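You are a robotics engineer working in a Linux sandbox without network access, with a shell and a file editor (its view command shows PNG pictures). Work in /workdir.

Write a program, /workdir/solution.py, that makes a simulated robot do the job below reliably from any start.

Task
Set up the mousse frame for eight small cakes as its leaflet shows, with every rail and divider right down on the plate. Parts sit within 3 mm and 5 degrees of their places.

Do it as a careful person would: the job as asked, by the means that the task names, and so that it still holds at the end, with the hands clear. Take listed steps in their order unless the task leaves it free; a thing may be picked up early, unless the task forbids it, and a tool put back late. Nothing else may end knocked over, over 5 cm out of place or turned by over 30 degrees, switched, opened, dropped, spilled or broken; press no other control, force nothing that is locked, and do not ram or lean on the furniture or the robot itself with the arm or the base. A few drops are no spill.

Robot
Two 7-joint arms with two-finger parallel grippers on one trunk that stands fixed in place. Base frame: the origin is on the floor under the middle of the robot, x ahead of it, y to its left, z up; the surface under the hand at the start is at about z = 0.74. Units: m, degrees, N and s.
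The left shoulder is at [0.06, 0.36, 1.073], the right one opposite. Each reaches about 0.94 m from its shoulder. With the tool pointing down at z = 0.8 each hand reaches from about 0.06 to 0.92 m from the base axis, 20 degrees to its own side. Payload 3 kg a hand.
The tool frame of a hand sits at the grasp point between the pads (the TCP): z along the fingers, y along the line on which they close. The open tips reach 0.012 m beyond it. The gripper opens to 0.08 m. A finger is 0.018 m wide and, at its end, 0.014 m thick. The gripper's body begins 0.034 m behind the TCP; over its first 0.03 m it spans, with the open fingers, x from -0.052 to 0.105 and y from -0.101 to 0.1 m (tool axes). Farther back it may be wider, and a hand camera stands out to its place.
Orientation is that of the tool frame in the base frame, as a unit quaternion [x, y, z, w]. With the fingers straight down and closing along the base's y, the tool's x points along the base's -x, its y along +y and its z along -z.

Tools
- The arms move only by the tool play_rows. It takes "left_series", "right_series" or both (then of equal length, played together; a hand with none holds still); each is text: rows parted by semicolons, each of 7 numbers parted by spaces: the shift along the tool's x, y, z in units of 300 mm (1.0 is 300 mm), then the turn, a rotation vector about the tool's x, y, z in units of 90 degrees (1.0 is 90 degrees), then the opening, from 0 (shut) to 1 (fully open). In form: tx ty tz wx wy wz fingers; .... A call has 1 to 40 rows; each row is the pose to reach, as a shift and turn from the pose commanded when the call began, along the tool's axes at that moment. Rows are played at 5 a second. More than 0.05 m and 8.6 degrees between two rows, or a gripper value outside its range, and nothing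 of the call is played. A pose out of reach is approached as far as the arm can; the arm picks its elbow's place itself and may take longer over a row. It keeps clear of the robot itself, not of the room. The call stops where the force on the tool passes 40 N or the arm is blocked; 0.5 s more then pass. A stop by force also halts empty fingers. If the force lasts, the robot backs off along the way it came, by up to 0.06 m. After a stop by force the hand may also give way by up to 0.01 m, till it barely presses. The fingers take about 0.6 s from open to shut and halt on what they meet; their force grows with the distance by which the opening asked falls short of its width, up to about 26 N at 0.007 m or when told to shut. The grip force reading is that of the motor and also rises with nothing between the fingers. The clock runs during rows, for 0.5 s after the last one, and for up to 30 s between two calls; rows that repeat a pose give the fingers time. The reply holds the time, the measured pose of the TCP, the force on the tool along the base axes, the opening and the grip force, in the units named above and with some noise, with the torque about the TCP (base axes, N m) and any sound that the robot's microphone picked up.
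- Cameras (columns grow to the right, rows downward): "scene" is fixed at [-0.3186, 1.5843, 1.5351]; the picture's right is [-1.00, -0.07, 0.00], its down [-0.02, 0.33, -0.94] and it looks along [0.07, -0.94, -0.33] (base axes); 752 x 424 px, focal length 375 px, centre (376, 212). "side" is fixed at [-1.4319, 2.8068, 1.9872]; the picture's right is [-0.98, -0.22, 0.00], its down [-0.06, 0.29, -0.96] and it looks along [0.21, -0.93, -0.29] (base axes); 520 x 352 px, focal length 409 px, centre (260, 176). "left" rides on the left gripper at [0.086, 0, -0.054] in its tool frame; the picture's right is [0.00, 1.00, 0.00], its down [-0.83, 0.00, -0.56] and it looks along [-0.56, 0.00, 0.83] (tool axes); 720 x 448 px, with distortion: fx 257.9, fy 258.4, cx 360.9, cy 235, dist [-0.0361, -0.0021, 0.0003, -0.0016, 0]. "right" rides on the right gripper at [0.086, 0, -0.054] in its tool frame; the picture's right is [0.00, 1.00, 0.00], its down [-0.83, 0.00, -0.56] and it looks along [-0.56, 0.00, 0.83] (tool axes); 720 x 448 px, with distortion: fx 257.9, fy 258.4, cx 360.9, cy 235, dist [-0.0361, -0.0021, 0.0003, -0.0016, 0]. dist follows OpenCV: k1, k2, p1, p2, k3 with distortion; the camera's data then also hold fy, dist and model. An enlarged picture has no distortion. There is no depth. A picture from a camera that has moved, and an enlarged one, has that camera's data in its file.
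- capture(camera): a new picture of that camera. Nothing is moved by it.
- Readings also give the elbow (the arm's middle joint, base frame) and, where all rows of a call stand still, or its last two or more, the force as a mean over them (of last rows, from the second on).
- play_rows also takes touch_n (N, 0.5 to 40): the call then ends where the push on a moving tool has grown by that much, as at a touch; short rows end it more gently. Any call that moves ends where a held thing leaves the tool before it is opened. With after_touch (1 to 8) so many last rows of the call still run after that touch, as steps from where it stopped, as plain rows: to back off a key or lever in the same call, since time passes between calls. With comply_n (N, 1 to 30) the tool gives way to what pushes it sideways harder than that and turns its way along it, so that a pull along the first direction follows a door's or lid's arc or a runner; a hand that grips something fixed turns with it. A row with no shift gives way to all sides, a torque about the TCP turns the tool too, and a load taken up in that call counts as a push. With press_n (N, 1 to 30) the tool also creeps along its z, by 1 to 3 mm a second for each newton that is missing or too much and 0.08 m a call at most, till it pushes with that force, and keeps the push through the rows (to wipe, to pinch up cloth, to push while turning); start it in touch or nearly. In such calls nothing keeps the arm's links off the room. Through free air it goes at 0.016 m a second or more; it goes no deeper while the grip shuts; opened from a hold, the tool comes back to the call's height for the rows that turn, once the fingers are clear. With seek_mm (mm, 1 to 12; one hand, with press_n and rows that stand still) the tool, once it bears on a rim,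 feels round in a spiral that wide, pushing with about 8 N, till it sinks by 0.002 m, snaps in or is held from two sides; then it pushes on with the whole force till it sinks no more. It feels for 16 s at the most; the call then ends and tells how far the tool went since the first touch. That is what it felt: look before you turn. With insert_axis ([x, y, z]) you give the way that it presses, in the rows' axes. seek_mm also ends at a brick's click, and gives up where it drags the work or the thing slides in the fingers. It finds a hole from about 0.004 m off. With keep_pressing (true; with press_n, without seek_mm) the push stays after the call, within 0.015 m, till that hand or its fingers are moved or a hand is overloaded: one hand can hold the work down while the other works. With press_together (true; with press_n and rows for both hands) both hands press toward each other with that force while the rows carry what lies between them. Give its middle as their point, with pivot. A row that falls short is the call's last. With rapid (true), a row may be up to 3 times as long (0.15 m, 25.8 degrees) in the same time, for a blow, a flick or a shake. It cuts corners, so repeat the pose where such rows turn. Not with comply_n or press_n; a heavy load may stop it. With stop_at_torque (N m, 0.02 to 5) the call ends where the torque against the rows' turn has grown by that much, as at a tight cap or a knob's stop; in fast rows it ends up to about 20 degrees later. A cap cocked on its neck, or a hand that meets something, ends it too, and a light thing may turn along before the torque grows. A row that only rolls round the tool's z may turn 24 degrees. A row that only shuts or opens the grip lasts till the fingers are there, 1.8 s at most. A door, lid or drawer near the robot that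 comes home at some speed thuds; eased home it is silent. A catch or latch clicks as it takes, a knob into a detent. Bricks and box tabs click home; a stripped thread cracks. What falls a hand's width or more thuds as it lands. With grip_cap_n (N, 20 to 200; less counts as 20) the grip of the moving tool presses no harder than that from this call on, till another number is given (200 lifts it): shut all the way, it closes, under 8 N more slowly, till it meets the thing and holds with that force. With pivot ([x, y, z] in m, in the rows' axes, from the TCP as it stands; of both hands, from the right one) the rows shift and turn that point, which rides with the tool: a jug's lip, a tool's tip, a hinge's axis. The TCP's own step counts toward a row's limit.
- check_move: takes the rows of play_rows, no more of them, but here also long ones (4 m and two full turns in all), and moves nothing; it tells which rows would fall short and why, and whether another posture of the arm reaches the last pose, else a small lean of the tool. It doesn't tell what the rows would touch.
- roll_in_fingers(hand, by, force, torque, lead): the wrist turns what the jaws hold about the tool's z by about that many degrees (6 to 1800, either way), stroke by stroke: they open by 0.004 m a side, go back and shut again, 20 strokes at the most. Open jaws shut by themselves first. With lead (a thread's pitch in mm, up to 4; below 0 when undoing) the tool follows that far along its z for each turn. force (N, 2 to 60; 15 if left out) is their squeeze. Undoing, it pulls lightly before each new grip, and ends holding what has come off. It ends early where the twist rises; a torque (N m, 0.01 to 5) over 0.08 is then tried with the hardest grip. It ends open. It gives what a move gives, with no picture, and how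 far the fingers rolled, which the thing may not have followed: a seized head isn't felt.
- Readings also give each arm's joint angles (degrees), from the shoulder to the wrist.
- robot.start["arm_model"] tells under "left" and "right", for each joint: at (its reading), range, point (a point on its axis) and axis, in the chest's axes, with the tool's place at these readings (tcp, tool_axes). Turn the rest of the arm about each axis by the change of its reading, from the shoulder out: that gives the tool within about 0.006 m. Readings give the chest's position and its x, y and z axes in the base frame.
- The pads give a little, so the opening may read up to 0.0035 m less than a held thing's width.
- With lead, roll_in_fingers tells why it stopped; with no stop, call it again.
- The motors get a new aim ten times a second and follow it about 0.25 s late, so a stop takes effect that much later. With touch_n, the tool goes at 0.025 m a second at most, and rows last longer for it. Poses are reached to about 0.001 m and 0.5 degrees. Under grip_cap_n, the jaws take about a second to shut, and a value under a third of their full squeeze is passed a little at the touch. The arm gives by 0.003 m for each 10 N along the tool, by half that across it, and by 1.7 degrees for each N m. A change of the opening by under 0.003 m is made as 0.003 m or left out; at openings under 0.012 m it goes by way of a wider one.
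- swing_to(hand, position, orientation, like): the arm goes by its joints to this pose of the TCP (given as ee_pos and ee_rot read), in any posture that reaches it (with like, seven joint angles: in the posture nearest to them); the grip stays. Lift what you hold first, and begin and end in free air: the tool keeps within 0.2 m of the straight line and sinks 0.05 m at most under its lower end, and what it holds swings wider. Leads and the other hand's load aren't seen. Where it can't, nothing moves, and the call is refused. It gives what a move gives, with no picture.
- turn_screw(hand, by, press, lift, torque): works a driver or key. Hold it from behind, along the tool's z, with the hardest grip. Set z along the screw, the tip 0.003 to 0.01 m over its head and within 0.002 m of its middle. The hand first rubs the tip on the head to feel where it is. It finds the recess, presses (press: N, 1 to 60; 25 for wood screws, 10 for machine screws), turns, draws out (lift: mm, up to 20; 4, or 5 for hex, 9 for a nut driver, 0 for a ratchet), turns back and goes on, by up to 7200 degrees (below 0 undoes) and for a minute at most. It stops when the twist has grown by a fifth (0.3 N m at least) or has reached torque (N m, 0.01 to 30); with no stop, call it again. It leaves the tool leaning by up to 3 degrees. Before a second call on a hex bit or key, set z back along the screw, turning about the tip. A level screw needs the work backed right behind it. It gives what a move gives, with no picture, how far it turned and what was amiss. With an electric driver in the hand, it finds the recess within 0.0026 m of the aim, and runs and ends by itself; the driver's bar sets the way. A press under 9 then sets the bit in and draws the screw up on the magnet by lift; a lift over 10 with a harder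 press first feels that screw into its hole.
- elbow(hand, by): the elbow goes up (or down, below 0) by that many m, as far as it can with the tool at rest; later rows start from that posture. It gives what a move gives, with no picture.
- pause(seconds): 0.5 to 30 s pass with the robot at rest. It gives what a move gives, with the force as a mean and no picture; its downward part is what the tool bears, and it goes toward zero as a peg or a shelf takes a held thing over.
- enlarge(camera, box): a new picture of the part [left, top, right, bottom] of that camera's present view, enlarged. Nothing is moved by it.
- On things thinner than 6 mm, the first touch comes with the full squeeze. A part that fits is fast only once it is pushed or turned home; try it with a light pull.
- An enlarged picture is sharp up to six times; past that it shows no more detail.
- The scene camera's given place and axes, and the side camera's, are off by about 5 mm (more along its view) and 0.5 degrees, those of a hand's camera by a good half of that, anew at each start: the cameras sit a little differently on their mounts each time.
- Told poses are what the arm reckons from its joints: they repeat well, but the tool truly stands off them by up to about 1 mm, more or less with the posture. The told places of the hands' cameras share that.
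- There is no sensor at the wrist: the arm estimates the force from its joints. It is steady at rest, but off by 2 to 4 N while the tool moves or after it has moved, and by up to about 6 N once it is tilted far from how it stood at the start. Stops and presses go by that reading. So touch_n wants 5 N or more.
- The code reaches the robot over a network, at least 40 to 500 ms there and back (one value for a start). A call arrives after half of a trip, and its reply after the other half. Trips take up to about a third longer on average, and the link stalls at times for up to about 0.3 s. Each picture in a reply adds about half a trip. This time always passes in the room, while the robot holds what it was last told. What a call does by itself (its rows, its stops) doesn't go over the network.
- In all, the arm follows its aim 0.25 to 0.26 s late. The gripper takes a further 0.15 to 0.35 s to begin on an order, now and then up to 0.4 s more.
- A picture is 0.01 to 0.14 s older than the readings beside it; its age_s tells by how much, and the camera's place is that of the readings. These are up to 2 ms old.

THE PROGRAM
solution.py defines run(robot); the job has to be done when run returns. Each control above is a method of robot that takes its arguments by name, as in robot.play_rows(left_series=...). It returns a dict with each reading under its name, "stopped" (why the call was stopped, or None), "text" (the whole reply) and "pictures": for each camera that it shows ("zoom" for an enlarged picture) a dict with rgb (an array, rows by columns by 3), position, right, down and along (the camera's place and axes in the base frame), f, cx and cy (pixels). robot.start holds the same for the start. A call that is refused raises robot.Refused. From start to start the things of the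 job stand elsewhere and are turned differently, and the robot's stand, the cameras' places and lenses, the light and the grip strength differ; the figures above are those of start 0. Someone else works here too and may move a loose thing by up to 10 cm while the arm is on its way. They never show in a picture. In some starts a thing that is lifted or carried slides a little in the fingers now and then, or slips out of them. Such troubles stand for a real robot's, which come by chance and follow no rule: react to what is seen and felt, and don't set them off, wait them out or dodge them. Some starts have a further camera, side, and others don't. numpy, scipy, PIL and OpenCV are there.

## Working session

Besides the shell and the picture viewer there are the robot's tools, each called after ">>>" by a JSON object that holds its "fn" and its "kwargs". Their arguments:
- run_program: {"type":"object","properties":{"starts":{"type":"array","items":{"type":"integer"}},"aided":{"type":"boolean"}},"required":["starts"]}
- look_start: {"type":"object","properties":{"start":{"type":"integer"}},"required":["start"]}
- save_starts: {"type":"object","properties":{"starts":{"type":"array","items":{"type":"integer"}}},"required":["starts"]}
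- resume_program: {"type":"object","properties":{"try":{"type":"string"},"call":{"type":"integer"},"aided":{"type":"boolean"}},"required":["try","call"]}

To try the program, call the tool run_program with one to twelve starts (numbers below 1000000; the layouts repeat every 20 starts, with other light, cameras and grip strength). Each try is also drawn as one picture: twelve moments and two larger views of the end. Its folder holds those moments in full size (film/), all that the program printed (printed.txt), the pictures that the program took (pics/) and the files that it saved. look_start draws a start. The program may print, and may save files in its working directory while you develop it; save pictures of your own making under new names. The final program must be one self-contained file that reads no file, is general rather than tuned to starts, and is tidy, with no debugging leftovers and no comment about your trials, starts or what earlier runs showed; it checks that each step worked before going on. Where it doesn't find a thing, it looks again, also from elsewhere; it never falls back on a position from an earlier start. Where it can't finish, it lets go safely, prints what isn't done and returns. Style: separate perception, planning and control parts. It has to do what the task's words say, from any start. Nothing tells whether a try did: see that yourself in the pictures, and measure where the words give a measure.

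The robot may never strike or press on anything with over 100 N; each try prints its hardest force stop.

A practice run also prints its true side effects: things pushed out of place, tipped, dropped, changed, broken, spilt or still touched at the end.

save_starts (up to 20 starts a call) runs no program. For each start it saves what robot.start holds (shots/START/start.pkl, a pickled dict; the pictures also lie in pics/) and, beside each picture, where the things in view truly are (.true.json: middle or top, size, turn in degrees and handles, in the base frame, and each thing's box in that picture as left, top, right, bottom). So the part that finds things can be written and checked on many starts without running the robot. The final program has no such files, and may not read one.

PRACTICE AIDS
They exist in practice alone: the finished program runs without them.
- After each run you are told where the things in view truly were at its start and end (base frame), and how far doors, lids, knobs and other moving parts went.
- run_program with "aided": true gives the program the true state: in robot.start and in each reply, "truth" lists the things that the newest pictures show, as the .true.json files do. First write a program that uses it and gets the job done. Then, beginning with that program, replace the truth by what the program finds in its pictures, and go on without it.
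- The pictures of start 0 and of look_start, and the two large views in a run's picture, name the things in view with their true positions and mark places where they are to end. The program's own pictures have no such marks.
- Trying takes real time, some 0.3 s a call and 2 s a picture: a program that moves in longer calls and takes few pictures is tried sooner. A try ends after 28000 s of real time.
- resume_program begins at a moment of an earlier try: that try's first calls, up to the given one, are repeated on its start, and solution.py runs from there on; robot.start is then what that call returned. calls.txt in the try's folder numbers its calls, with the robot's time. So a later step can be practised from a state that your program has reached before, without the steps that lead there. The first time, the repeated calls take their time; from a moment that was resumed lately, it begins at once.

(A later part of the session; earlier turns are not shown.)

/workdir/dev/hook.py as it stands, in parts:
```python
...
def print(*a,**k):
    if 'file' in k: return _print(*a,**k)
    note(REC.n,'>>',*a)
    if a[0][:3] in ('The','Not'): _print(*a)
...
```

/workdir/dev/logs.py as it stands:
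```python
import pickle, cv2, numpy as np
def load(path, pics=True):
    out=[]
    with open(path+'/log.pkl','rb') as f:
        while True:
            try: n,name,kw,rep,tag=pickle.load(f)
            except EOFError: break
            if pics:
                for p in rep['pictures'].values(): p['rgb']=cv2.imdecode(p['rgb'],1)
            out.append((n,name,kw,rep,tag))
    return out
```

```bash
cd /workdir/dev; cat src/8_job.py; cat hook.py; for f in inject_*.py; do echo "--- $f"; cat $f; done
```

```text
# ----------------------------------------------------------------------------
# The job
# ----------------------------------------------------------------------------

STEPS_PER_SEAT = 24


class Job:
    """Fills the seats one by one, always taking the step that the scene calls for."""

    def __init__(self, robot):
        self.scene = Scene()
        self.hands = Hands(robot, self.scene)
        self.lookout = Lookout(self.hands, self.scene)
        self.filled = {}
        self.pressed = set()

    def pose_of(self, seat):
        return self.scene.plate.pose @ seat.local

    def open_seats(self):
        return [seat for seat in seats_in_order(self.scene) if seat not in self.filled]

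    def pick_up(self, part, seat):
        """Tries the possible grips on a part. Tells whether one was in reach."""
        hands = self.hands
        for grips in grip_choices(part, seat, self.scene):
            options = [(2 * order + awkwardness(grip, part, arm.sign), arm, grip)
                       for order, arm in enumerate(hands.arms_for(part)) for grip in grips]
            for _, arm, grip in sorted(options, key=lambda option: option[0])[:20]:
                on_part = inv(part.pose) @ grip.pose
                if hands.travel(arm, grip.pose @ shift(z=-0.05), max(grip.opening, SLIT)):
                    self.lookout.confirm(arm, part)
                    if not arm.shortfall(grip.pose):
                        hands.close_on(arm, part, grip._replace(pose=part.pose @ on_part))
                        self.pressed.discard(part)
                        return True
        return False

    def hand_over(self, part):
        """Passes a part that isn't held upright to the other hand, which takes its top edge."""
        hands, giver = self.hands, part.holder
        taker = hands.other(giver)
        hands.park(taker)
        if not any(hands.travel(giver, pose, room=0.04)
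                   for pose in handover_poses(part, self.scene)):
            return False
        if not hands.travel(taker, taking_grip(part, taker.sign).pose @ shift(z=-0.1), OPEN):
            return False
        if not self.scene.update_held(part, [self.lookout.look(arm) for arm in (taker, giver)]):
            hands.move(giver, giver.aim)
            return False
        grip = taking_grip(part, taker.sign)
        if taker.shortfall(grip.pose @ shift(z=-0.04), grip.pose):
            return False
        hands.take_over(taker, part, grip)
        return True

    def insert(self, part, seat):
        """Sets a held part into a seat, aiming a little to either side if it catches."""
        hands, arm, entry = self.hands, part.holder, ENTRY[part.kind]
        asides = [0, 0.8 * MM, -0.8 * MM]
        for _ in range(6):
            if not asides or not hands.carry(part, self.pose_of(seat), entry):
                break
            if not self.scene.update_held(part, self.lookout.views_of_seat(arm, seat)):
                hands.move(arm, arm.aim)
            elif is_over(part, self.pose_of(seat)):
                place = self.pose_of(seat) @ shift(x=asides.pop(0))
                if hands.let_down(part, place, entry):
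                    self.make_sure(arm, part, seat)
                    return True
        return False

    def make_sure(self, arm, part, seat):
        """Checks that a part is right down in its seat, and presses it if it isn't."""
        for presses_left in (2, 1, 0):
            views = self.lookout.views_of_seat(arm, seat)
            if not self.scene.update_set(part, views, self.pose_of(seat)):
                break
            if is_seated(part, self.pose_of(seat)):
                part.put(self.scene.plate, part.pose)
                self.filled[seat] = part
                return
            if not (presses_left and seating(part, self.pose_of(seat))[1]):
                break
            self.pressed.add(part)
            arm = self.hands.press(part, self.pose_of(seat))
        part.lose()
        raise Setback(f"the {seat.name} isn't down in its place")

    def set_down(self, part, seat):
        """Takes a held part on to its seat; failing that, puts it down to be gripped anew."""
        if not is_held_upright(part):
            done = is_held_square(part) and self.hand_over(part)
        else:
            done = part.kind is seat.kind and self.insert(part, seat) or self.hands.put_back(part)
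        if not (done or self.hands.put_on_table(part)):
            raise Setback(f"there is no place to put the {part.kind.name}")

    def recover(self, part, seat):
        """Deals with a loose part. Tells whether anything could be done."""
        self.lookout.find_again(part)
        in_its_slots = part.kind is seat.kind and seating(part, self.pose_of(seat))[1]
        if in_its_slots and part not in self.pressed:
            self.pressed.add(part)
            self.make_sure(self.hands.press(part, self.pose_of(seat)), part, seat)
            return True
        return self.pick_up(part, seat) or self.hands.drag(part)

    def advance(self, seat):
        scene, held = self.scene, self.hands.held_part()
        if held is not None:
            self.set_down(held, seat)
        elif not any(self.recover(part, seat) for part in scene.held_by(None)):
            if any(is_in_the_way(part, seat.kind, self.pose_of(seat))
                   for part in scene.held_by(None)):
                raise Setback("a part that can't be moved lies in the way")
            racked = sorted(scene.held_by(scene.racks[seat.kind]),
                            key=lambda part: norm(part.pose[:3, 3] - scene.plate.pose[:3, 3]))
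            if not any(self.pick_up(part, seat) for part in racked):
                raise Setback(f"no {seat.kind.name} can be gripped")

    def fill(self, seat):
        for _ in range(STEPS_PER_SEAT):
            try:
                self.advance(seat)
            except Setback as setback:
                print(f"{seat.name}: {setback}")
            if seat in self.filled:
                return
        raise Unfinished(f"the {seat.name} couldn't be set")

    def inspect(self):
        """Looks the whole frame over. Gives the seats whose parts aren't seen right down."""
        scene = self.scene
        arm = self.hands.left if scene.plate.pose[1, 3] > 0.05 else self.hands.right
        views = self.lookout.views_round(arm, scene.plate.pose[:3, 3] + Z * 0.02, 0.22)
        if not scene.update_plate(views):
            self.lookout.seek(arm, scene.plate)
            return list(self.filled)
        return [seat for seat, part in self.filled.items()
                if not (scene.update_set(part, views, self.pose_of(seat))
                        and is_seated(part, self.pose_of(seat)))]

    def work(self):
        self.lookout.survey()
        for _ in range(3):
            while self.open_seats():
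                self.fill(self.open_seats()[0])
            doubtful = self.inspect()
            if not doubtful:
                return
            for seat in doubtful:
                self.hands.press(self.filled[seat], self.pose_of(seat))
        for seat in doubtful:
            del self.filled[seat]
        raise Unfinished("not every part is seen right down on the plate")

    def leave(self):
        """Puts down whatever is held and takes both hands clear of the work."""
        hands = self.hands
        for _ in range(3):
            try:
                part = hands.held_part()
                if part is not None and not (is_held_upright(part) and hands.put_back(part)):
                    hands.put_on_table(part)
                hands.park(hands.left)
                hands.park(hands.right)
                return
            except Setback as setback:
                print(f"leaving: {setback}")


def run(robot):
    job = Job(robot)
    try:
        job.work()
        print("The frame is set up.")
    except (Unfinished, Setback, robot.Refused) as reason:
        missing = ", ".join(seat.name for seat in SEATS if seat not in job.filled)
        print(f"Not done, because {reason}. Still to be set: {missing}.")
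    finally:
        job.leave()


# ---- development only
import pickle, time, traceback
_notes=open('notes.txt','w')
def note(*a): print(*a,file=_notes,flush=True)
def F(a): return '['+' '.join('%.1f'%x for x in a)+']'
U=spread_of(1,1,1,1,1,1)
class Recorder:
    def __init__(s, robot):
        s._r=robot; s.start=robot.start; s.Refused=robot.Refused; s._f=open('log.pkl','wb'); s.n=0; s.tag=None; s.truth=[]
        s._dump('start',{},robot.start)
    def _dump(s,name,kw,rep):
        rep=dict(rep); pics={}
        if rep.get('truth'): s.truth=rep['truth']
        for c,p in rep.get('pictures',{}).items():
            if c not in ('left','right','zoom'): continue
            p=dict(p); p['rgb']=cv2.imencode('.png',np.ascontiguousarray(p['rgb']))[1]; pics[c]=p
        rep['pictures']=pics
        pickle.dump((s.n,name,kw,rep,s.tag),s._f); s._f.flush()
    def __getattr__(s,name):
        f=getattr(s._r,name)
        def call(**kw):
            try: rep=f(**kw)
            except s.Refused as e: note('  %d REFUSED'%s.n,name,str(e)[:200]); raise
            s.n+=1; s._dump(name,kw,rep)
            if rep.get('stopped'): note('  %d stop'%s.n,rep['stopped'][15:75])
            if name=='check_move' and 'fall short' in rep['text'] and 'other arm' not in rep['text']: note('  %d'%s.n,rep['text'][:110])
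            return rep
        return call
REC=None
def wrap(cls,name,after):
    f=getattr(cls,name)
    def g(self,*a,**k):
        r=f(self,*a,**k); after(self,r,*a,**k); return r
    setattr(cls,name,g)
_sup=support; LAST=[None]
def support(*a,**k):
    LAST[0]=_sup(*a,**k); return LAST[0]
def S(): return '%.2f/%d'%LAST[0] if LAST[0] else '-'
def terr(part):
    c=[t for t in REC.truth if part.kind.name in t['name']]
    if not c: return ''
    t=min(c,key=lambda t:norm(t['centre']-part.pose[:3,3])); return 'T'+F((part.pose[:3,3]-t['centre'])*1000)+' tilt %d'%t['tilt']
wrap(Scene,'find_stand',lambda s,r,st,*a,**k: LAST[0][1]>k.get('least',0) and (r is None or LAST[0][0]<(0.56 if st is s.plate else 0.44)) and note('  %d stand'%REC.n,'plate' if st is s.plate else 'rack',r is not None,S()))
wrap(Scene,'update_leaflets',lambda s,r,*a: note('leaflets',[F([*(l.pose@shift(x=.0965))[:2,3]*100,yaw_of(l.pose)/DEG-90]) for l in s.leaflets]))
wrap(Scene,'update_held',lambda s,r,p,*a: note('  %d held'%REC.n,r,S(),F(step_of(same_way(p.local@turn(x=np.pi),np.eye(4)))/U),terr(p)))
wrap(Scene,'update_set',lambda s,r,p,v,seat: note('  %d set'%REC.n,r,S(),F(step_of(inv(seat)@same_way(p.pose,seat))/U),'h %.1f'%(seating(p,seat)[0]*1000),terr(p)))
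wrap(Scene,'update_loose',lambda s,r,p,*a: note('  %d loose'%REC.n,r,S(),F(p.pose[:3,3]*1000),'yaw %.0f tilt %.0f'%(yaw_of(p.pose)/DEG,np.arccos(p.pose[2,2])/DEG),terr(p)))
wrap(Scene,'update_part',lambda s,r,p,*a: (not r or LAST[0][0]<.47) and note('  %d part'%REC.n,r,S(),terr(p)))
wrap(Scene,'is_there',lambda s,r,p,*a: (not r or LAST[0][0]<.45) and note('  %d there'%REC.n,r,S(),terr(p)))
wrap(Arm,'swing',lambda s,r,g: s.twist>30*DEG and note('  %d untwist'%REC.n,s.joints))
wrap(Lookout,'calibrate',lambda s,r,arm,*a: note('cal',arm.side,F(step_of(arm.camera.correction)/U*[1,1,1,10,10,10]),'table %.4f'%s.scene.table))
for _n in ('press','drag','put_back','put_on_table','take_over'): wrap(Hands,_n,lambda s,r,*a,_n=_n: note('  %d'%REC.n,_n,r if isinstance(r,bool) else ''))
wrap(Hands,'let_down',lambda s,r,*a: r or note('  %d let_down False'%REC.n))
wrap(Job,'pick_up',lambda s,r,*a: r or note('  %d pick_up False'%REC.n))
wrap(Job,'hand_over',lambda s,r,*a: r or note('  %d hand_over False'%REC.n))
wrap(Job,'inspect',lambda s,r,*a: note('  %d inspect'%REC.n,[x.name for x in r]))
_close=Hands.close_on
def close_on(s,arm,part,grip):
    if part.holder is None: note('  %d grip'%REC.n,arm.side,'faces' if grip.by_faces else 'pinch',F(step_of(inv(part.pose)@grip.pose@DOWN)/U),'open %.0f head %.0f'%(grip.opening*1000,heading_of(grip.pose,arm.sign)/DEG))
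    _close(s,arm,part,grip)
Hands.close_on=close_on
_fill=Job.fill
def fill(s,seat): note(REC.n,seat.name); _fill(s,seat)
Job.fill=fill
_print=print
def print(*a,**k):
    if 'file' in k: return _print(*a,**k)
    note(REC.n,'>>',*a)
    if a[0][:3] in ('The','Not'): _print(*a)
_run=run
def run(robot):
    global REC
    REC=Recorder(robot); t=time.process_time()
    try: _run(REC)
    except Exception: note(traceback.format_exc()); raise
    note('cpu %.0f'%(time.process_time()-t))
--- inject_drop.py


# ---- induced drops, development only
_rng=None; _dropped=collections.Counter()
_carry=Hands.carry
def carry(s,part,place,entry):
    global _rng
    if _rng is None: _rng=np.random.default_rng(int(abs(REC.start['left_ee_pos'][0]*1e4+REC.start['pictures']['left']['rgb'].mean()*1000)))
    arm=part.holder
    if _dropped[part]<1 and norm(place[:2,3]-s.scene.plate.pose[:2,3])<0.11:
        _dropped[part]+=1
        lift=shift(z=s.scene.table+FRAME_TOP+CARRY_GAP+20*MM-place[2,3])
        tool=min([lift@place@turn(z=h)@inv(part.local) for h in (0,np.pi)],key=lambda t:strain(t,arm.sign))
        if not arm.shortfall(tool):
            other=s.other(arm)
            if norm(other.pose[:2,3]-tool[:2,3])<0.25: s.park(other)
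            poses=sweep(arm.aim,[tool],arm.sign,0.03); k=int(_rng.uniform(0.15,1.0)*len(poses))
            if k: s.check_grip(arm,arm.play(poses[:k]))
            arm.opening=0.012
            rest=(poses[k:]+[poses[-1]]*3)[:3]
            arm.play(rest); arm.set_fingers(0.014); arm.move(shift(z=0.03)@arm.aim); arm.set_fingers(0)
            note('  %d INDUCED DROP %d/%d'%(REC.n,k,len(poses)))
            s.check_grip(arm)
    return _carry(s,part,place,entry)
Hands.carry=carry
--- inject_flip.py

_sd=Job.set_down; _flipped=set()
def set_down(s,part,seat):
    if part.kind not in _flipped and is_held_upright(part):
        _flipped.add(part.kind); note('  %d INDUCED FLIP'%REC.n)
        part.local=part.local@turn(x=np.pi)
        s.scene.update_held=lambda *a: True
        try: s.hand_over(part)
        finally:
            del s.scene.update_held
            part.local=part.local@turn(x=np.pi)
        return
    _sd(s,part,seat)
Job.set_down=set_down
--- inject_table.py

_sq=is_held_square; _tabled=set()
def is_held_square(part):
    if abs(part.local[1,2])>0.7 and part.kind not in _tabled:
        _tabled.add(part.kind); note('  %d INDUCED TABLE'%REC.n); return False
    return _sq(part)
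```

```bash
cd /workdir/dev; cat src/3_perception.py; cat nn.sh rp.py t9.py t10.py
```

```text
# ----------------------------------------------------------------------------
# Perception: pictures, and fitting shapes to them
# ----------------------------------------------------------------------------

BINS = 8
BLURS = (5.0, 2.2, 1.0)
CHANCE = 0.35
ARM_ERROR = spread_of(0.6, 0.6, 0.6, 0.1, 0.1, 0.1)


def ramp(values, low, high):
    return np.clip((values - low) / (high - low), 0, 1)


def camera_pose(picture):
    pose = shift(*picture["position"])
    axes = np.stack([picture["right"], picture["down"], picture["along"]], 1)
    pose[:3, :3] = Rotation.from_matrix(axes).as_matrix()
    return pose


class Camera:
    """A hand's camera: its place on the tool as told, and the correction to that."""

    def __init__(self, picture, tool):
        self.mount = inv(tool) @ camera_pose(picture)
        self.correction = np.eye(4)


class View:
    """An undistorted picture with maps of its edges and colours."""

    def __init__(self, picture, camera, hands):
        self.camera = camera
        self.told = camera_pose(picture)
        self.anchor = np.eye(4)
        self.tool = self.told @ inv(camera.mount)
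        self.hands = hands
        self.lens = np.array([[picture["f"], 0, picture["cx"]],
                              [0, picture.get("fy", picture["f"]), picture["cy"]], [0, 0, 1]])
        rgb = np.asarray(picture["rgb"], np.float32)
        self.size = np.array(rgb.shape[1::-1])
        grid = cv2.initUndistortRectifyMap(
            self.lens, np.array(picture.get("dist", np.zeros(5)), float), None, self.lens,
            tuple(map(int, self.size)), cv2.CV_32FC1)
        self.rgb = cv2.remap(rgb, *grid, cv2.INTER_CUBIC, borderMode=cv2.BORDER_REPLICATE)
        self.smooth = cv2.GaussianBlur(self.rgb.clip(0, 255), (0, 0), 0.7)
        self._find_edges()
        self._maps = {}

    @property
    def pose(self):
        return self.anchor @ self.told @ self.camera.correction

    def _find_edges(self):
        """Thin colour edges, each with its direction and how distinct it is."""
        level = cv2.GaussianBlur(self.smooth.mean(2), (0, 0), 6)[..., None] + 20
        gx, gy = (cv2.Scharr(self.smooth, -1, *order, scale=1 / 32) / level
                  for order in ((1, 0), (0, 1)))
        xx, xy, yy = (gx * gx).mean(2), (gx * gy).mean(2), (gy * gy).mean(2)
        strength = np.sqrt((xx + yy + np.hypot(xx - yy, 2 * xy)) / 2)
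        across = np.arctan2(2 * xy, xx - yy) / 2
        grain = np.percentile(strength, 35)
        self.faint, self.clear = 0.004 + 1.5 * grain, 0.022 + 2.5 * grain
        u, v = np.meshgrid(*(np.arange(n, dtype=np.float32) for n in self.size))
        crest = strength > self.faint
        for side in (-1, 1):
            crest &= strength >= cv2.remap(strength, u + side * np.cos(across),
                                           v + side * np.sin(across), cv2.INTER_LINEAR)
        self.edge_pixels = np.argwhere(crest)[:, ::-1]
        self.edge_angles = across[crest] + np.pi / 2
        self.edge_weights = ramp(strength[crest], self.faint, self.clear)

    def maps(self, level):
        """Evidence from 0 to 255: edges by direction, then plain, teal and red."""
        if level not in self._maps:
            blur = BLURS[level]
            layers = []
            u, v = self.edge_pixels.T
            for angle in np.arange(BINS) * np.pi / BINS:
                off = np.abs(wrapped(2 * (self.edge_angles - angle))) / 2
                layer = np.zeros(self.size[::-1], np.float32)
                layer[v, u] = self.edge_weights * ramp(off, 28 * DEG, 14 * DEG)
                layers.append(cv2.GaussianBlur(layer, (0, 0), blur) * blur * 2.5)
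            layer[v, u] = self.edge_weights
            plain = 1 - cv2.GaussianBlur(layer, (0, 0), 2.0) * 8
            red, green, blue = cv2.split(cv2.GaussianBlur(self.smooth, (0, 0), blur / 2) + 4)
            teal = ramp(np.sqrt(green * blue) / red, 1.05, 1.4)
            layers += [0.6 * plain * (1 - teal), teal, ramp(red / green, 1.55, 1.85)]
            stack = (np.clip(layers, 0, 1) * 255).astype(np.uint8)
            stack[:, [0, -1]] = stack[:, :, [0, -1]] = 255 * CHANCE
            self._maps[level] = stack
        return self._maps[level]

    def pixels(self, in_camera):
        scaled = in_camera @ self.lens.T
        return scaled[..., :2] / np.maximum(scaled[..., 2:], 1e-3)

    def project(self, points):
        return self.pixels(carried(inv(self.pose), points))

    def lift(self, pixels, height):
        """The points at a height that these pixels show."""
        pose = self.pose
        rays = np.insert(pixels, 2, 1, axis=-1) @ (pose[:3, :3] @ inv(self.lens)).T
        reach = (height - pose[2, 3]) / np.minimum(rays[..., 2], -0.2)
        return pose[:3, 3] + rays * reach[..., None]

    def visible(self, shape, pose, boxes=()):
        """The samples of a shape that are in the picture and not covered."""
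        points = carried(pose, shape.points)
        pixels = self.project(points)
        inside = ((pixels > 6) & (pixels < self.size - 7)).all(1)
        samples = shape.samples[inside & facing(shape.samples, carried(inv(pose), self.pose[:3, 3]))]
        covers = np.array([*self.hands, *(pose @ shape.boxes), *boxes])
        return samples[~hidden(carried(pose, samples[:, :3]), self.pose[:3, 3], covers)]

    def without(self, things, boxes):
        """This view with the edges of known things, each a shape and its pose, faded out."""
        rest = copy.copy(self)
        rest.edge_weights, rest._maps = self.edge_weights.copy(), {}
        starts, ends = [], []
        for shape, pose in things:
            samples = self.visible(shape, pose, boxes)
            samples = samples[samples[:, 12] < PLAIN]
            for along in np.arange(-5, 5.1) * MM:
                starts.append(self.project(carried(pose, samples[:, :3] + along * samples[:, 3:6])))
                ends.append(self.project(carried(pose, samples[:, :3] + (along + MM) * samples[:, 3:6])))
        starts, run = np.concatenate(starts), np.concatenate(ends) - np.concatenate(starts)

        def keys(pixels, angles):
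            return np.c_[pixels, 2.5 * np.cos(2 * angles), 2.5 * np.sin(2 * angles)]

        known = cKDTree(keys(starts, np.arctan2(run[:, 1], run[:, 0])))
        distance, _ = known.query(keys(self.edge_pixels, self.edge_angles), distance_upper_bound=2.2)
        rest.edge_weights[np.isfinite(distance)] *= CHANCE
        return rest

    def evidence(self, samples, poses, level):
        """How well each sample agrees with the picture (0 to 1) at each of the poses."""
        matrix = (self.lens @ (inv(self.pose) @ poses)[:, :3]).astype(np.float32)
        samples = samples.astype(np.float32)
        at = matrix[:, :, :3] @ samples[:, :3].T + matrix[:, :, 3:]
        along = matrix[:, :, :3] @ samples[:, 3:6].T
        u, v = (at[:, axis] / np.maximum(at[:, 2], 1e-3) for axis in (0, 1))
        angle = np.arctan2(along[:, 1] - v * along[:, 2], along[:, 0] - u * along[:, 2])
        cues = samples[:, 12].astype(int)
        layer = np.where(cues < PLAIN, np.rint(angle * BINS / np.pi).astype(int) % BINS,
                         BINS + cues - PLAIN)
        u = (u + 0.5).clip(0, self.size[0] - 1).astype(int)
        v = (v + 0.5).clip(0, self.size[1] - 1).astype(int)
        return self.maps(level)[layer, v, u] * np.float32(1 / 255)

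    def segments(self, count=250):
        """The longest straight edges, bridged over notches, as pairs of pixels."""
        found = [np.zeros((0, 4))]
        for angle in np.arange(BINS) * np.pi / BINS:
            alike_in_angle = np.abs(wrapped(2 * (self.edge_angles - angle))) < 40 * DEG
            u, v = self.edge_pixels[alike_in_angle & (self.edge_weights > 0.45)].T
            mask = np.zeros(self.size[::-1], np.uint8)
            mask[v, u] = 255
            lines = cv2.HoughLinesP(mask, 1, 0.5 * DEG, 18, minLineLength=28, maxLineGap=16)
            if lines is not None:
                found.append(lines[:, 0])
        ends = np.concatenate(found).reshape(-1, 2, 2)
        return ends[np.argsort(-norm(ends[:, 1] - ends[:, 0], axis=1))[:count]]

    def match(self, samples, camera_from_body, reach):
        """Looks across each edge sample for the nearest edge or line in the picture.

        Gives the pixels found, the directions searched and a weight for each.
        """
        pixels = self.pixels(carried(camera_from_body, samples[:, :3]))
        ahead = self.pixels(carried(camera_from_body, samples[:, :3] + samples[:, 3:6] * MM))
        along = unit(ahead - pixels)
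        across = along[:, ::-1] * [1, -1]
        offsets = np.arange(-reach - 2, reach + 2.01, 0.5)
        spots = pixels[:, None] + offsets[:, None] * across[:, None]
        light = sum(cv2.remap(self.smooth, (spots + k * along[:, None]).astype(np.float32), None,
                              cv2.INTER_CUBIC, borderMode=cv2.BORDER_REPLICATE)
                    for k in (-1.2, 0, 1.2)) / 3
        light /= light.mean((1, 2), keepdims=True) + 20
        edge = np.sqrt(((light[:, 4:-2] - light[:, 2:-4]) ** 2).mean(2))
        line = (2 * light[:, 3:-3] - light[:, 6:] - light[:, :-6])[:, :, 1:].mean(2) / 2
        signal = np.where(samples[:, 12:13] == LINE, line, edge)
        before, middle, after = signal[:, :-2], signal[:, 1:-1], signal[:, 2:]
        offsets = offsets[4:-4]
        merit = ((middle >= before) & (middle > after)) * np.exp(-(offsets / reach) ** 2 * 1.5)
        merit *= ramp(middle, self.faint, 2 * self.clear)
        best = np.arange(len(samples)), merit.argmax(1)
        bend = np.maximum(2 * middle[best] - before[best] - after[best], 1e-6)
        offset = offsets[best[1]] + (0.25 * (after[best] - before[best]) / bend).clip(-0.25, 0.25)
        weight = ramp(middle[best], self.faint, self.clear) * (merit[best] > 0) * samples[:, 13]
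        return pixels + offset[:, None] * across, across, weight


def facing(samples, eyes):
    """Which samples lie on a side that is turned to the eye (in the shape's frame)."""
    rays = unit(eyes[..., None, :] - samples[:, :3])
    slant = np.maximum((rays * samples[:, 6:9]).sum(-1), (rays * samples[:, 9:12]).sum(-1))
    return slant > np.where(samples[:, 12] < PLAIN, 0.1, 0.3)


def support(views, shape, pose, boxes=()):
    """The mean evidence for a shape at a pose, and the number of samples in view."""
    evidence = np.concatenate([view.evidence(view.visible(shape, pose, boxes), pose[None], 2)[0]
                               for view in views])
    return (float(evidence.mean()) if len(evidence) else 0.0), len(evidence)


def screen(views, shape, poses, keep, level=1, points=120):
    """The best of many rough poses, judged by a few samples, without near repeats."""
    samples = shape.samples[np.random.default_rng(0).permutation(len(shape.samples))[:points]]
    scores = np.zeros(len(poses))
    for done in range(0, len(poses), 2000):
        some = poses[done:done + 2000]
        for view in views:
            eyes = (inv(some) @ view.pose[:, 3])[:, :3].astype(np.float32)
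            gain = view.evidence(samples, some, level) - CHANCE
            scores[done:done + 2000] += (gain * facing(samples.astype(np.float32), eyes)).sum(1)
    kept = []
    for pose in poses[np.argsort(-scores)[:30 * keep]]:
        if len(kept) < keep and not any(alike(pose, other) for other in kept):
            kept.append(pose)
    return kept


def alike(pose, other, distance=6 * MM, angle=6 * DEG):
    """Whether two poses of a thing that looks the same from both ends nearly agree."""
    relative = inv(other) @ pose
    return (norm(relative[:3, 3]) < distance
            and min(abs(relative[0, 0]), relative[2, 2]) > np.cos(angle))


def climb(views, shape, pose, spread, boxes=(), levels=(1, 1, 2), crowd=60):
    """A random search round a pose that narrows step by step. Gives score and pose."""
    random = np.random.default_rng(1)
    for stage, level in enumerate(levels):
        seen = [view.visible(shape, pose, boxes) for view in views]
        for scale in 0.4 ** (stage + np.arange(3) / 3):
            steps = random.normal(size=(crowd, 6)) * spread * scale
            steps *= random.random((crowd, 6)) < 0.6
            steps[0] = 0
            poses = pose @ pose_of(steps)
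            scores = sum((view.evidence(samples, poses, level) - CHANCE).sum(1)
                         for view, samples in zip(views, seen))
            pose = poses[scores.argmax()]
    mean, count = support(views, shape, pose, boxes)
    return (mean - CHANCE) * count, pose


def adjust(sightings, place, spread, reaches=(3, 2, 1.5)):
    """Least squares on the edges of several sightings, each a view and its samples.

    place(x) gives the pose of the thing in each view's camera; x is expected
    within spread of zero. Gives x and its covariance.
    """
    sightings = [(view, samples[samples[:, 12] < PLAIN]) for view, samples in sightings]
    used = [i for i, (_, samples) in enumerate(sightings) if len(samples)]
    x, normal = np.zeros(len(spread)), np.eye(len(spread))

    def pixels(x):
        poses = place(x * spread)
        return np.concatenate([sightings[i][0].pixels(carried(poses[i], sightings[i][1][:, :3]))
                               for i in used])

    for reach in reaches if used else ():
        poses = place(x * spread)
        matches = [sightings[i][0].match(sightings[i][1], poses[i], reach) for i in used]
        found, across, weight = (np.concatenate(column) for column in zip(*matches))
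        start = pixels(x)
        miss = ((found - start) * across).sum(1)
        slopes = np.stack([((pixels(x + 0.01 * axis) - start) * across).sum(1) / 0.01
                           for axis in np.eye(len(x))], 1)
        step = np.zeros(len(x))
        for tolerance in reach * np.array([0.6, 0.4, 0.3, 0.3]):
            trust = weight / (1 + ((miss - slopes @ step) / tolerance) ** 2)
            normal = slopes.T @ (slopes * trust[:, None]) + np.eye(len(x))
            step = np.linalg.solve(normal, slopes.T @ (trust * miss) - x)
        x = x + step
    return x * spread, inv(normal) * np.outer(spread, spread)


def refine(views, shape, pose, spread, boxes=(), reaches=(3, 2, 1.5)):
    """The pose near a given one that fits the pictures' edges best."""
    sightings = [(view, view.visible(shape, pose, boxes)) for view in views]
    starts = [inv(view.pose) @ pose for view in views]
    step, _ = adjust(sightings, lambda x: starts @ pose_of(x), spread, reaches)
    return pose @ pose_of(step)


def laid_along(views, shape, table):
    """Poses on the table that put one of a shape's lines on an edge in a picture."""
    steps = []
    for view in views:
        segments = view.segments()
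        for direction, offset, height, half in shape.lines:
            for a, b in view.lift(segments, table + height * MM):
                slack = half * MM - norm(b - a) / 2
                if -0.1 < slack / (half * MM) < 0.8:
                    along = unit(b - a)
                    yaw = np.arctan2(along[1], along[0]) - direction
                    middle = (a + b) / 2 - offset * MM * np.array([-along[1], along[0], 0])
                    steps += [[*(middle + slide * along)[:2], table, 0, 0, yaw]
                              for slide in np.linspace(-slack, slack, 2 + int(abs(slack) / 0.003))]
    return pose_of(np.reshape(steps, (-1, 6)))


def find_on_table(views, shape, table, boxes, last=None):
    """Searches whole pictures for a thing that stands flat on the table; best fits first."""
    rough = laid_along(views, shape, table)
    if last is not None:
        rough[rough[:, :3, 0] @ last[:3, 0] < 0, :2, :2] *= -1
    rough = screen(views, shape, rough, keep=8, points=200)
    fits = [climb(views, shape, pose, spread_of(4, 4, 1.5, 0, 0, 2), boxes, crowd=30)
            for pose in rough + ([] if last is None else [last])]
    return [pose for _, pose in sorted(fits, key=lambda fit: -fit[0])]


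def edges_in_space(views, table, centre, radius, keep=40):
    """Straight edges near a place, raised to the heights where all views agree on them."""
    line = Shape()
    line.add_edge((0, 0, 0), (1000, 0, 0), Z, Z, spacing=100)
    heights = table + np.arange(2, 85, 2.5) * MM
    found = []
    for view in views:
        others = [other for other in views if other is not view]
        for segment in view.segments():
            a, b = (view.lift(np.tile(end, (len(heights), 1)), heights) for end in segment)
            if norm((a[0] + b[0])[:2] / 2 - centre[:2]) > radius:
                continue
            starts, runs = np.repeat(a, len(b), 0), (b[None] - a[:, None]).reshape(-1, 3)
            gentle = np.abs(runs[:, 2]) < 0.6 * norm(runs, axis=1)
            poses = np.tile(np.eye(4), (gentle.sum(), 1, 1))
            poses[:, :3, 0], poses[:, :3, 3] = runs[gentle], starts[gentle]
            if len(poses):
                merit = np.prod([other.evidence(line.samples, poses, 1).mean(1) + 0.1
                                 for other in others], 0) * (1 - 0.5 * np.abs(unit(runs[gentle])[:, 2]))
                run, start = poses[merit.argmax(), :3, ::3].T
                found.append((merit.max() * min(norm(run), 0.1), start, run))
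    return [edge[1:] for edge in sorted(found, key=lambda edge: -edge[0])[:keep]]


def find_loose(views, kind, table, centre, radius, boxes):
    """Searches near a place for a part that may stand, lean or lie in any way."""
    rolls = [turn(x=angle * DEG) @ shift(0, y * MM, z * MM)
             for angle in range(0, 360, 10) for y in (-2, 2) for z in (-20, 20)]
    rough = [np.zeros((0, 4, 4))]
    for start, run in edges_in_space(views, table, centre, radius):
        along = pose_of([*(start + run / 2), 0, 0, np.arctan2(run[1], run[0])])
        along = along @ turn(y=-np.arcsin(unit(run)[2]))
        slack = max(0.0, kind.half - norm(run) / 2)
        rough += [along @ shift(x=slide) @ rolls for slide in (-0.7 * slack, 0, 0.7 * slack)]
    rough = np.concatenate(rough)
    rough = rough[rough[:, 2, 3] - 20 * MM * np.abs(rough[:, 2, 2]) > table - 4 * MM]
    slides = np.array([shift(x=slide) for slide in np.arange(-kind.half, kind.half, 2.5 * MM)])
    rough = [screen(views, kind.shape, pose @ slides, keep=1, points=250)[0]
             for pose in screen(views, kind.shape, rough, keep=40)]
    rough = screen(views, kind.shape, np.reshape(rough, (-1, 4, 4)), keep=12, points=400)
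    twins = [twin for pose in rough[:4] for twin in
             [pose @ turn(x=np.pi)] + [pose @ shift(x=side * np.diff(kind.notches)[0]) for side in (-1, 1)]]
    fits = [climb(views, kind.shape, pose, spread_of(3, 2.5, 2.5, 8, 2, 2), boxes)
            for pose in rough + twins]
    fits = [fit for fit in fits if clearance(fit[1] @ kind.shape.boxes, boxes) > -3 * MM]
    if not fits:
        return None
    best = climb(views, kind.shape, max(fits, key=lambda fit: fit[0])[1],
                 spread_of(2, 1.5, 1.5, 6, 1, 1), boxes)[1]
    for _ in range(2):
        best = refine(views, kind.shape, best, spread_of(2, 2, 2, 5, 2, 2), boxes)
    return best


def find_in_plane(views, kind, pivot, expected, slides, drops, swings, boxes):
    """Finds a part that may have moved along the x and z of a frame and swung about its y."""
    steps = [[x * MM, 0, z * MM, 0, 0, 0] for x in slides for z in drops]
    shifted = pose_of(steps) @ inv(pivot) @ expected
    rough = np.concatenate([pivot @ turn(y=angle * DEG) @ shifted for angle in swings])
    rough = screen(views[-1:], kind.shape, rough, keep=8, level=0, points=300)
    fits = [climb(views, kind.shape, pose, spread_of(2, 1.2, 2, 1, 1.2, 0.4), boxes,
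                  levels=(0, 1, 1, 2)) for pose in [expected, *rough]]
    return max(fits, key=lambda fit: fit[0])[1]


def calibrate(views, plates):
    """Fits a camera's seat on its hand so that all its views agree on a level plate.

    plates holds the plate as each view showed it. Gives the plate's pose, and the
    worst disagreement in units of the arm's usual error.
    """
    camera, rough = views[0].camera, levelled(plates[0])
    seen = [inv(view.pose) @ same_way(plate, rough) for view, plate in zip(views, plates)]
    spread = np.r_[spread_of(3, 3, 3, 0.3, 0.3, 0.3), spread_of(30, 30, 10, 0.03, 0.03, 5)]

    def misses(x):
        correction, plate = pose_of((x * spread).reshape(2, 6))
        return np.concatenate([x] + [step_of(inv(rough @ plate) @ view.told @ correction @ pose)
                                     / ARM_ERROR for view, pose in zip(views, seen)])

    x = least_squares(misses, np.zeros(12)).x
    camera.correction, plate = pose_of((x * spread).reshape(2, 6))
    return levelled(rough @ plate), np.abs(misses(x)[12:]).max()


#!/bin/sh
# notes without the routine lines
for d in "$@"; do echo "== $d"; grep -v -E "^cal|^leafl|held True .* \[-?[01]\.. -?[01]\.. [0-3]\.. -?[01]\.. -?[01]\.. |set True .* h -?0\.|force on the tool changed by as much|^[0-9]+ (middle|outer|inner)|part (False|True)|would fall short|stand .* True|slipped out" /workdir/runs/$d/notes.txt | cut -c1-130 | awk '{k=$0; sub(/^ *[0-9]+ /,"",k); if (k ~ /^loose/) {split(k,w," "); k=w[1] int(substr(w[4],2)/3) int(w[5]/3)}; c[k]++; if (c[k]<=2) print}' | head -${N:-30}; done
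"""Replays a logged try through a given solution file, as long as the calls are the same."""
import sys, types, cv2, numpy as np
from logs import load
class Diverged(BaseException): pass
class Fake:
    class Refused(Exception): pass
    def __init__(s,run,stop):
        s.L=load('/workdir/runs/'+run,False); s.n=0; s.stop=stop; s.start=s.dec(0)
    def dec(s,n):
        rep=dict(s.L[n][3]); rep['pictures']={c:dict(p,rgb=cv2.imdecode(p['rgb'],1)) for c,p in rep['pictures'].items()}
        return rep
    def __getattr__(s,name):
        def call(**kw):
            if s.n>=s.stop: raise Diverged('stop')
            if s.L[s.n+1][1]!=name:
                if name=='swing_to': raise s.Refused()
                raise Diverged('%d %s vs %s'%(s.n+1,name,s.L[s.n+1][1]))
            s.n+=1; return s.dec(s.n)
        return call
def replay(run,stop,path=None):
    import os
    os.makedirs('/tmp/rp',exist_ok=True); os.chdir('/tmp/rp')
    m=types.ModuleType('m'); exec(compile(open(path or '/workdir/runs/%s/solution.py'%run).read(),'m','exec'),m.__dict__)
    fake=Fake(run,stop)
    if hasattr(m,'Recorder'): m.Recorder._dump=lambda s,n,k,rep: rep.get('truth') and setattr(s,'truth',rep['truth']); m.REC=m.Recorder(fake); fake2=m.REC
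    else: fake2=fake
    job=m.Job(fake2)
    try: job.work()
    except Diverged as e: print('ended',e)
    os.chdir('/workdir/dev')
    return m,job,fake
from logs import load
import sys,numpy as np
L=load('/workdir/runs/'+sys.argv[1],False)
for n,name,kw,rep,tag in L[int(sys.argv[2]):int(sys.argv[3])]:
    o={k:v for k,v in kw.items() if 'series' not in k}
    side=[k[:-7] for k in kw if 'series' in k] or [kw.get('hand')]
    if name in('play_rows','swing_to'):
        s=side[0]; print(n,name[:4],s,len(kw.get(s+'_series','').split(';')),o if name=='play_rows' else '',np.round(rep[s+'_ee_pos'],3),np.round(rep[s+'_joint angles']).astype(int),np.round(rep[s+'_wrist_force']),rep[s+'_finger_gap'],(rep['stopped'] or '')[10:90],'SHORT' if 'short' in rep['text'] else '')
from logs import load
import sys,cv2,numpy as np
from tb import sheet
L=load('/workdir/runs/'+sys.argv[1],True)
ims=[]
for n in map(int,sys.argv[2:]):
    for c,p in L[n][3]['pictures'].items():
        im=p['rgb'][::-1,::-1,::-1].copy(); cv2.putText(im,'%d %s'%(n,c),(5,20),0,0.6,(0,255,255),2); ims.append(im)
    print(n,[(t['name'][:9],list(map(float,t['centre'])),t['yaw'],t['tilt']) for t in L[n][3].get('truth',[]) if 'teal' in t['name'] or 'short' in t['name']])
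sheet('a.png',ims,2)
```

```bash
cd /workdir/dev; python t9.py 015_start36 58 75 | cut -c1-260; python - <<'E'
from logs import load
import glob,os,collections
# all "left the tool" stops in earlier runs, with the gaps before/after
for d in sorted(glob.glob('/workdir/runs/01[1-5]_start*')):
    if not os.path.exists(d+'/log.pkl'): continue
    L=load(d,False)
    for i,(n,name,kw,rep,tag) in enumerate(L):
        if 'left the tool' in (rep.get('stopped') or ''):
            s=[k[:-7] for k in kw if 'series' in k][0]
            nxt=[l[3].get(s+'_finger_gap') for l in L[i+1:i+8] if l[3].get(s+'_finger_gap') is not None][:3]
            print(os.path.basename(d),n,s,rep[s+'_finger_gap'],rep[s+'_finger_force'],nxt, kw[s+'_series'].split()[-1])
E
```

```text
58 play right 1 {'grip_cap_n': 20} [ 0.507 -0.002  0.938] [ 20  23   0 132 108  82 -66] [-2. -0.  0.] 0.0039  
59 play left 1 {} [0.45  0.002 0.938] [ -2  20  25 141 108  75 -72] [-2. -0.  1.] 0.0238  
60 play left 3 {} [0.449 0.103 0.939] [-10  15  18 146  95  83 -71] [-2.  0. -0.] 0.0238  
61 play left 13 {} [0.45 0.4  1.06] [-30 -29  23 147  12  60 -16] [ 1. -1.  0.] 0.0238  
62 swin left 1  [0.45  0.401 1.059] [ 17 -29 -22 147 -12  60   4] [ 0. -0.  1.] 0.0238  
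63 swin left 1  [0.45  0.401 1.059] [ 17 -29 -22 147 -12  60   4] [ 0. -0.  1.] 0.0238  
64 play right 13 {} [ 0.45  -0.4    1.059] [ -6 -27   0 148   0  59  -6] [ 0. -0. -0.] 0.0039  
66 play right 16 {} [ 0.507 -0.002  0.939] [ 20  23   1 132 109  82 -66] [-3. -1. -0.] 0.0059  row 16 (right hand): the held thing left the tool; the commanded pose is now th 
68 play right 13 {} [ 0.45 -0.4   1.06] [ -7 -27   1 148   0  59  -6] [-1.  1.  0.] 0.0039  
69 play left 12 {} [ 0.429 -0.016  0.901] [ 34  12  13 132 -14  36  93] [ 0. -1.  1.] 0.08  
72 play left 15 {} [0.436 0.022 0.9  ] [ 16   8  25 140  -3  28 -17] [ 0. -2.  0.] 0.08  
011_start0 67 left 0.0 15.4 [0.0795, 0.0795] 0.00000
011_start12 87 left 0.0 29.5 [0.0795, 0.0795] 0.00000
011_start12 106 left 0.0 0.0 [0.0795, 0.0795] 0.00000
011_start12 177 right 0.0 0.0 [0.0801, 0.0801] 0.00000
011_start12 253 right 0.0 29.8 [0.0801, 0.0801] 0.00000
011_start13 47 left 0.0 0.0 [0.08, 0.08] 0.00000
011_start14 152 right 0.0 0.1 [0.0792, 0.0792] 0.00000
011_start19 87 left 0.0 16.2 [0.08, 0.08] 0.00000
011_start19 267 right 0.0 16.7 [0.0798, 0.0798] 0.00000
012_start13 151 right 0.0 8.7 [0.08, 0.08] 0.00000
012_start17 170 right 0.0 15.8 [0.08, 0.08] 0.00000
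012_start19 117 right 0.0 17.1 [0.0794, 0.0794, 0.0794] 0.00000
013_start21 283 right 0.0077 0.2 [0.0, 0.0, 0.0797] 0.00000
013_start21 302 right 0.0077 0.1 [0.0, 0.0, 0.08] 0.00000
013_start22 200 left 0.0799 0.0 [0.0799, 0.0799, 0.0799] 1.00000
013_start27 47 left 0.0 14.9 [0.0801, 0.0801] 0.00000
014_start29 148 left 0.0 13.6 [0.0801, 0.0801] 0.00000
014_start29 165 left 0.0 13.7 [0.0795, 0.0795] 0.00000
014_start29 380 right 0.0 13.9 [0.0798, 0.0798] 0.00000
014_start31 212 left 0.0 0.0 [0.0795, 0.0795] 0.00000
014_start31 308 left 0.0 26.0 [0.08, 0.08] 0.00000
014_start31 343 left 0.0125 0.1 [0.0795, 0.0795] 0.00000
014_start31 591 right 0.0142 0.1 [0.08, 0.08] 0.00000
014_start31 675 right 0.0 28.8 [0.08, 0.08] 0.00000
015_start32 208 left 0.0007 0.0 [0.0799, 0.0799, 0.0799] 0.00000
015_start32 227 left 0.0 0.0 [0.0799, 0.0799] 0.00000
015_start33 235 left 0.0 26.5 [0.0802, 0.0802] 0.00000
015_start36 66 right 0.0059 0.1 [0.0039, 0.0039, 0.0039] 0.00000
```

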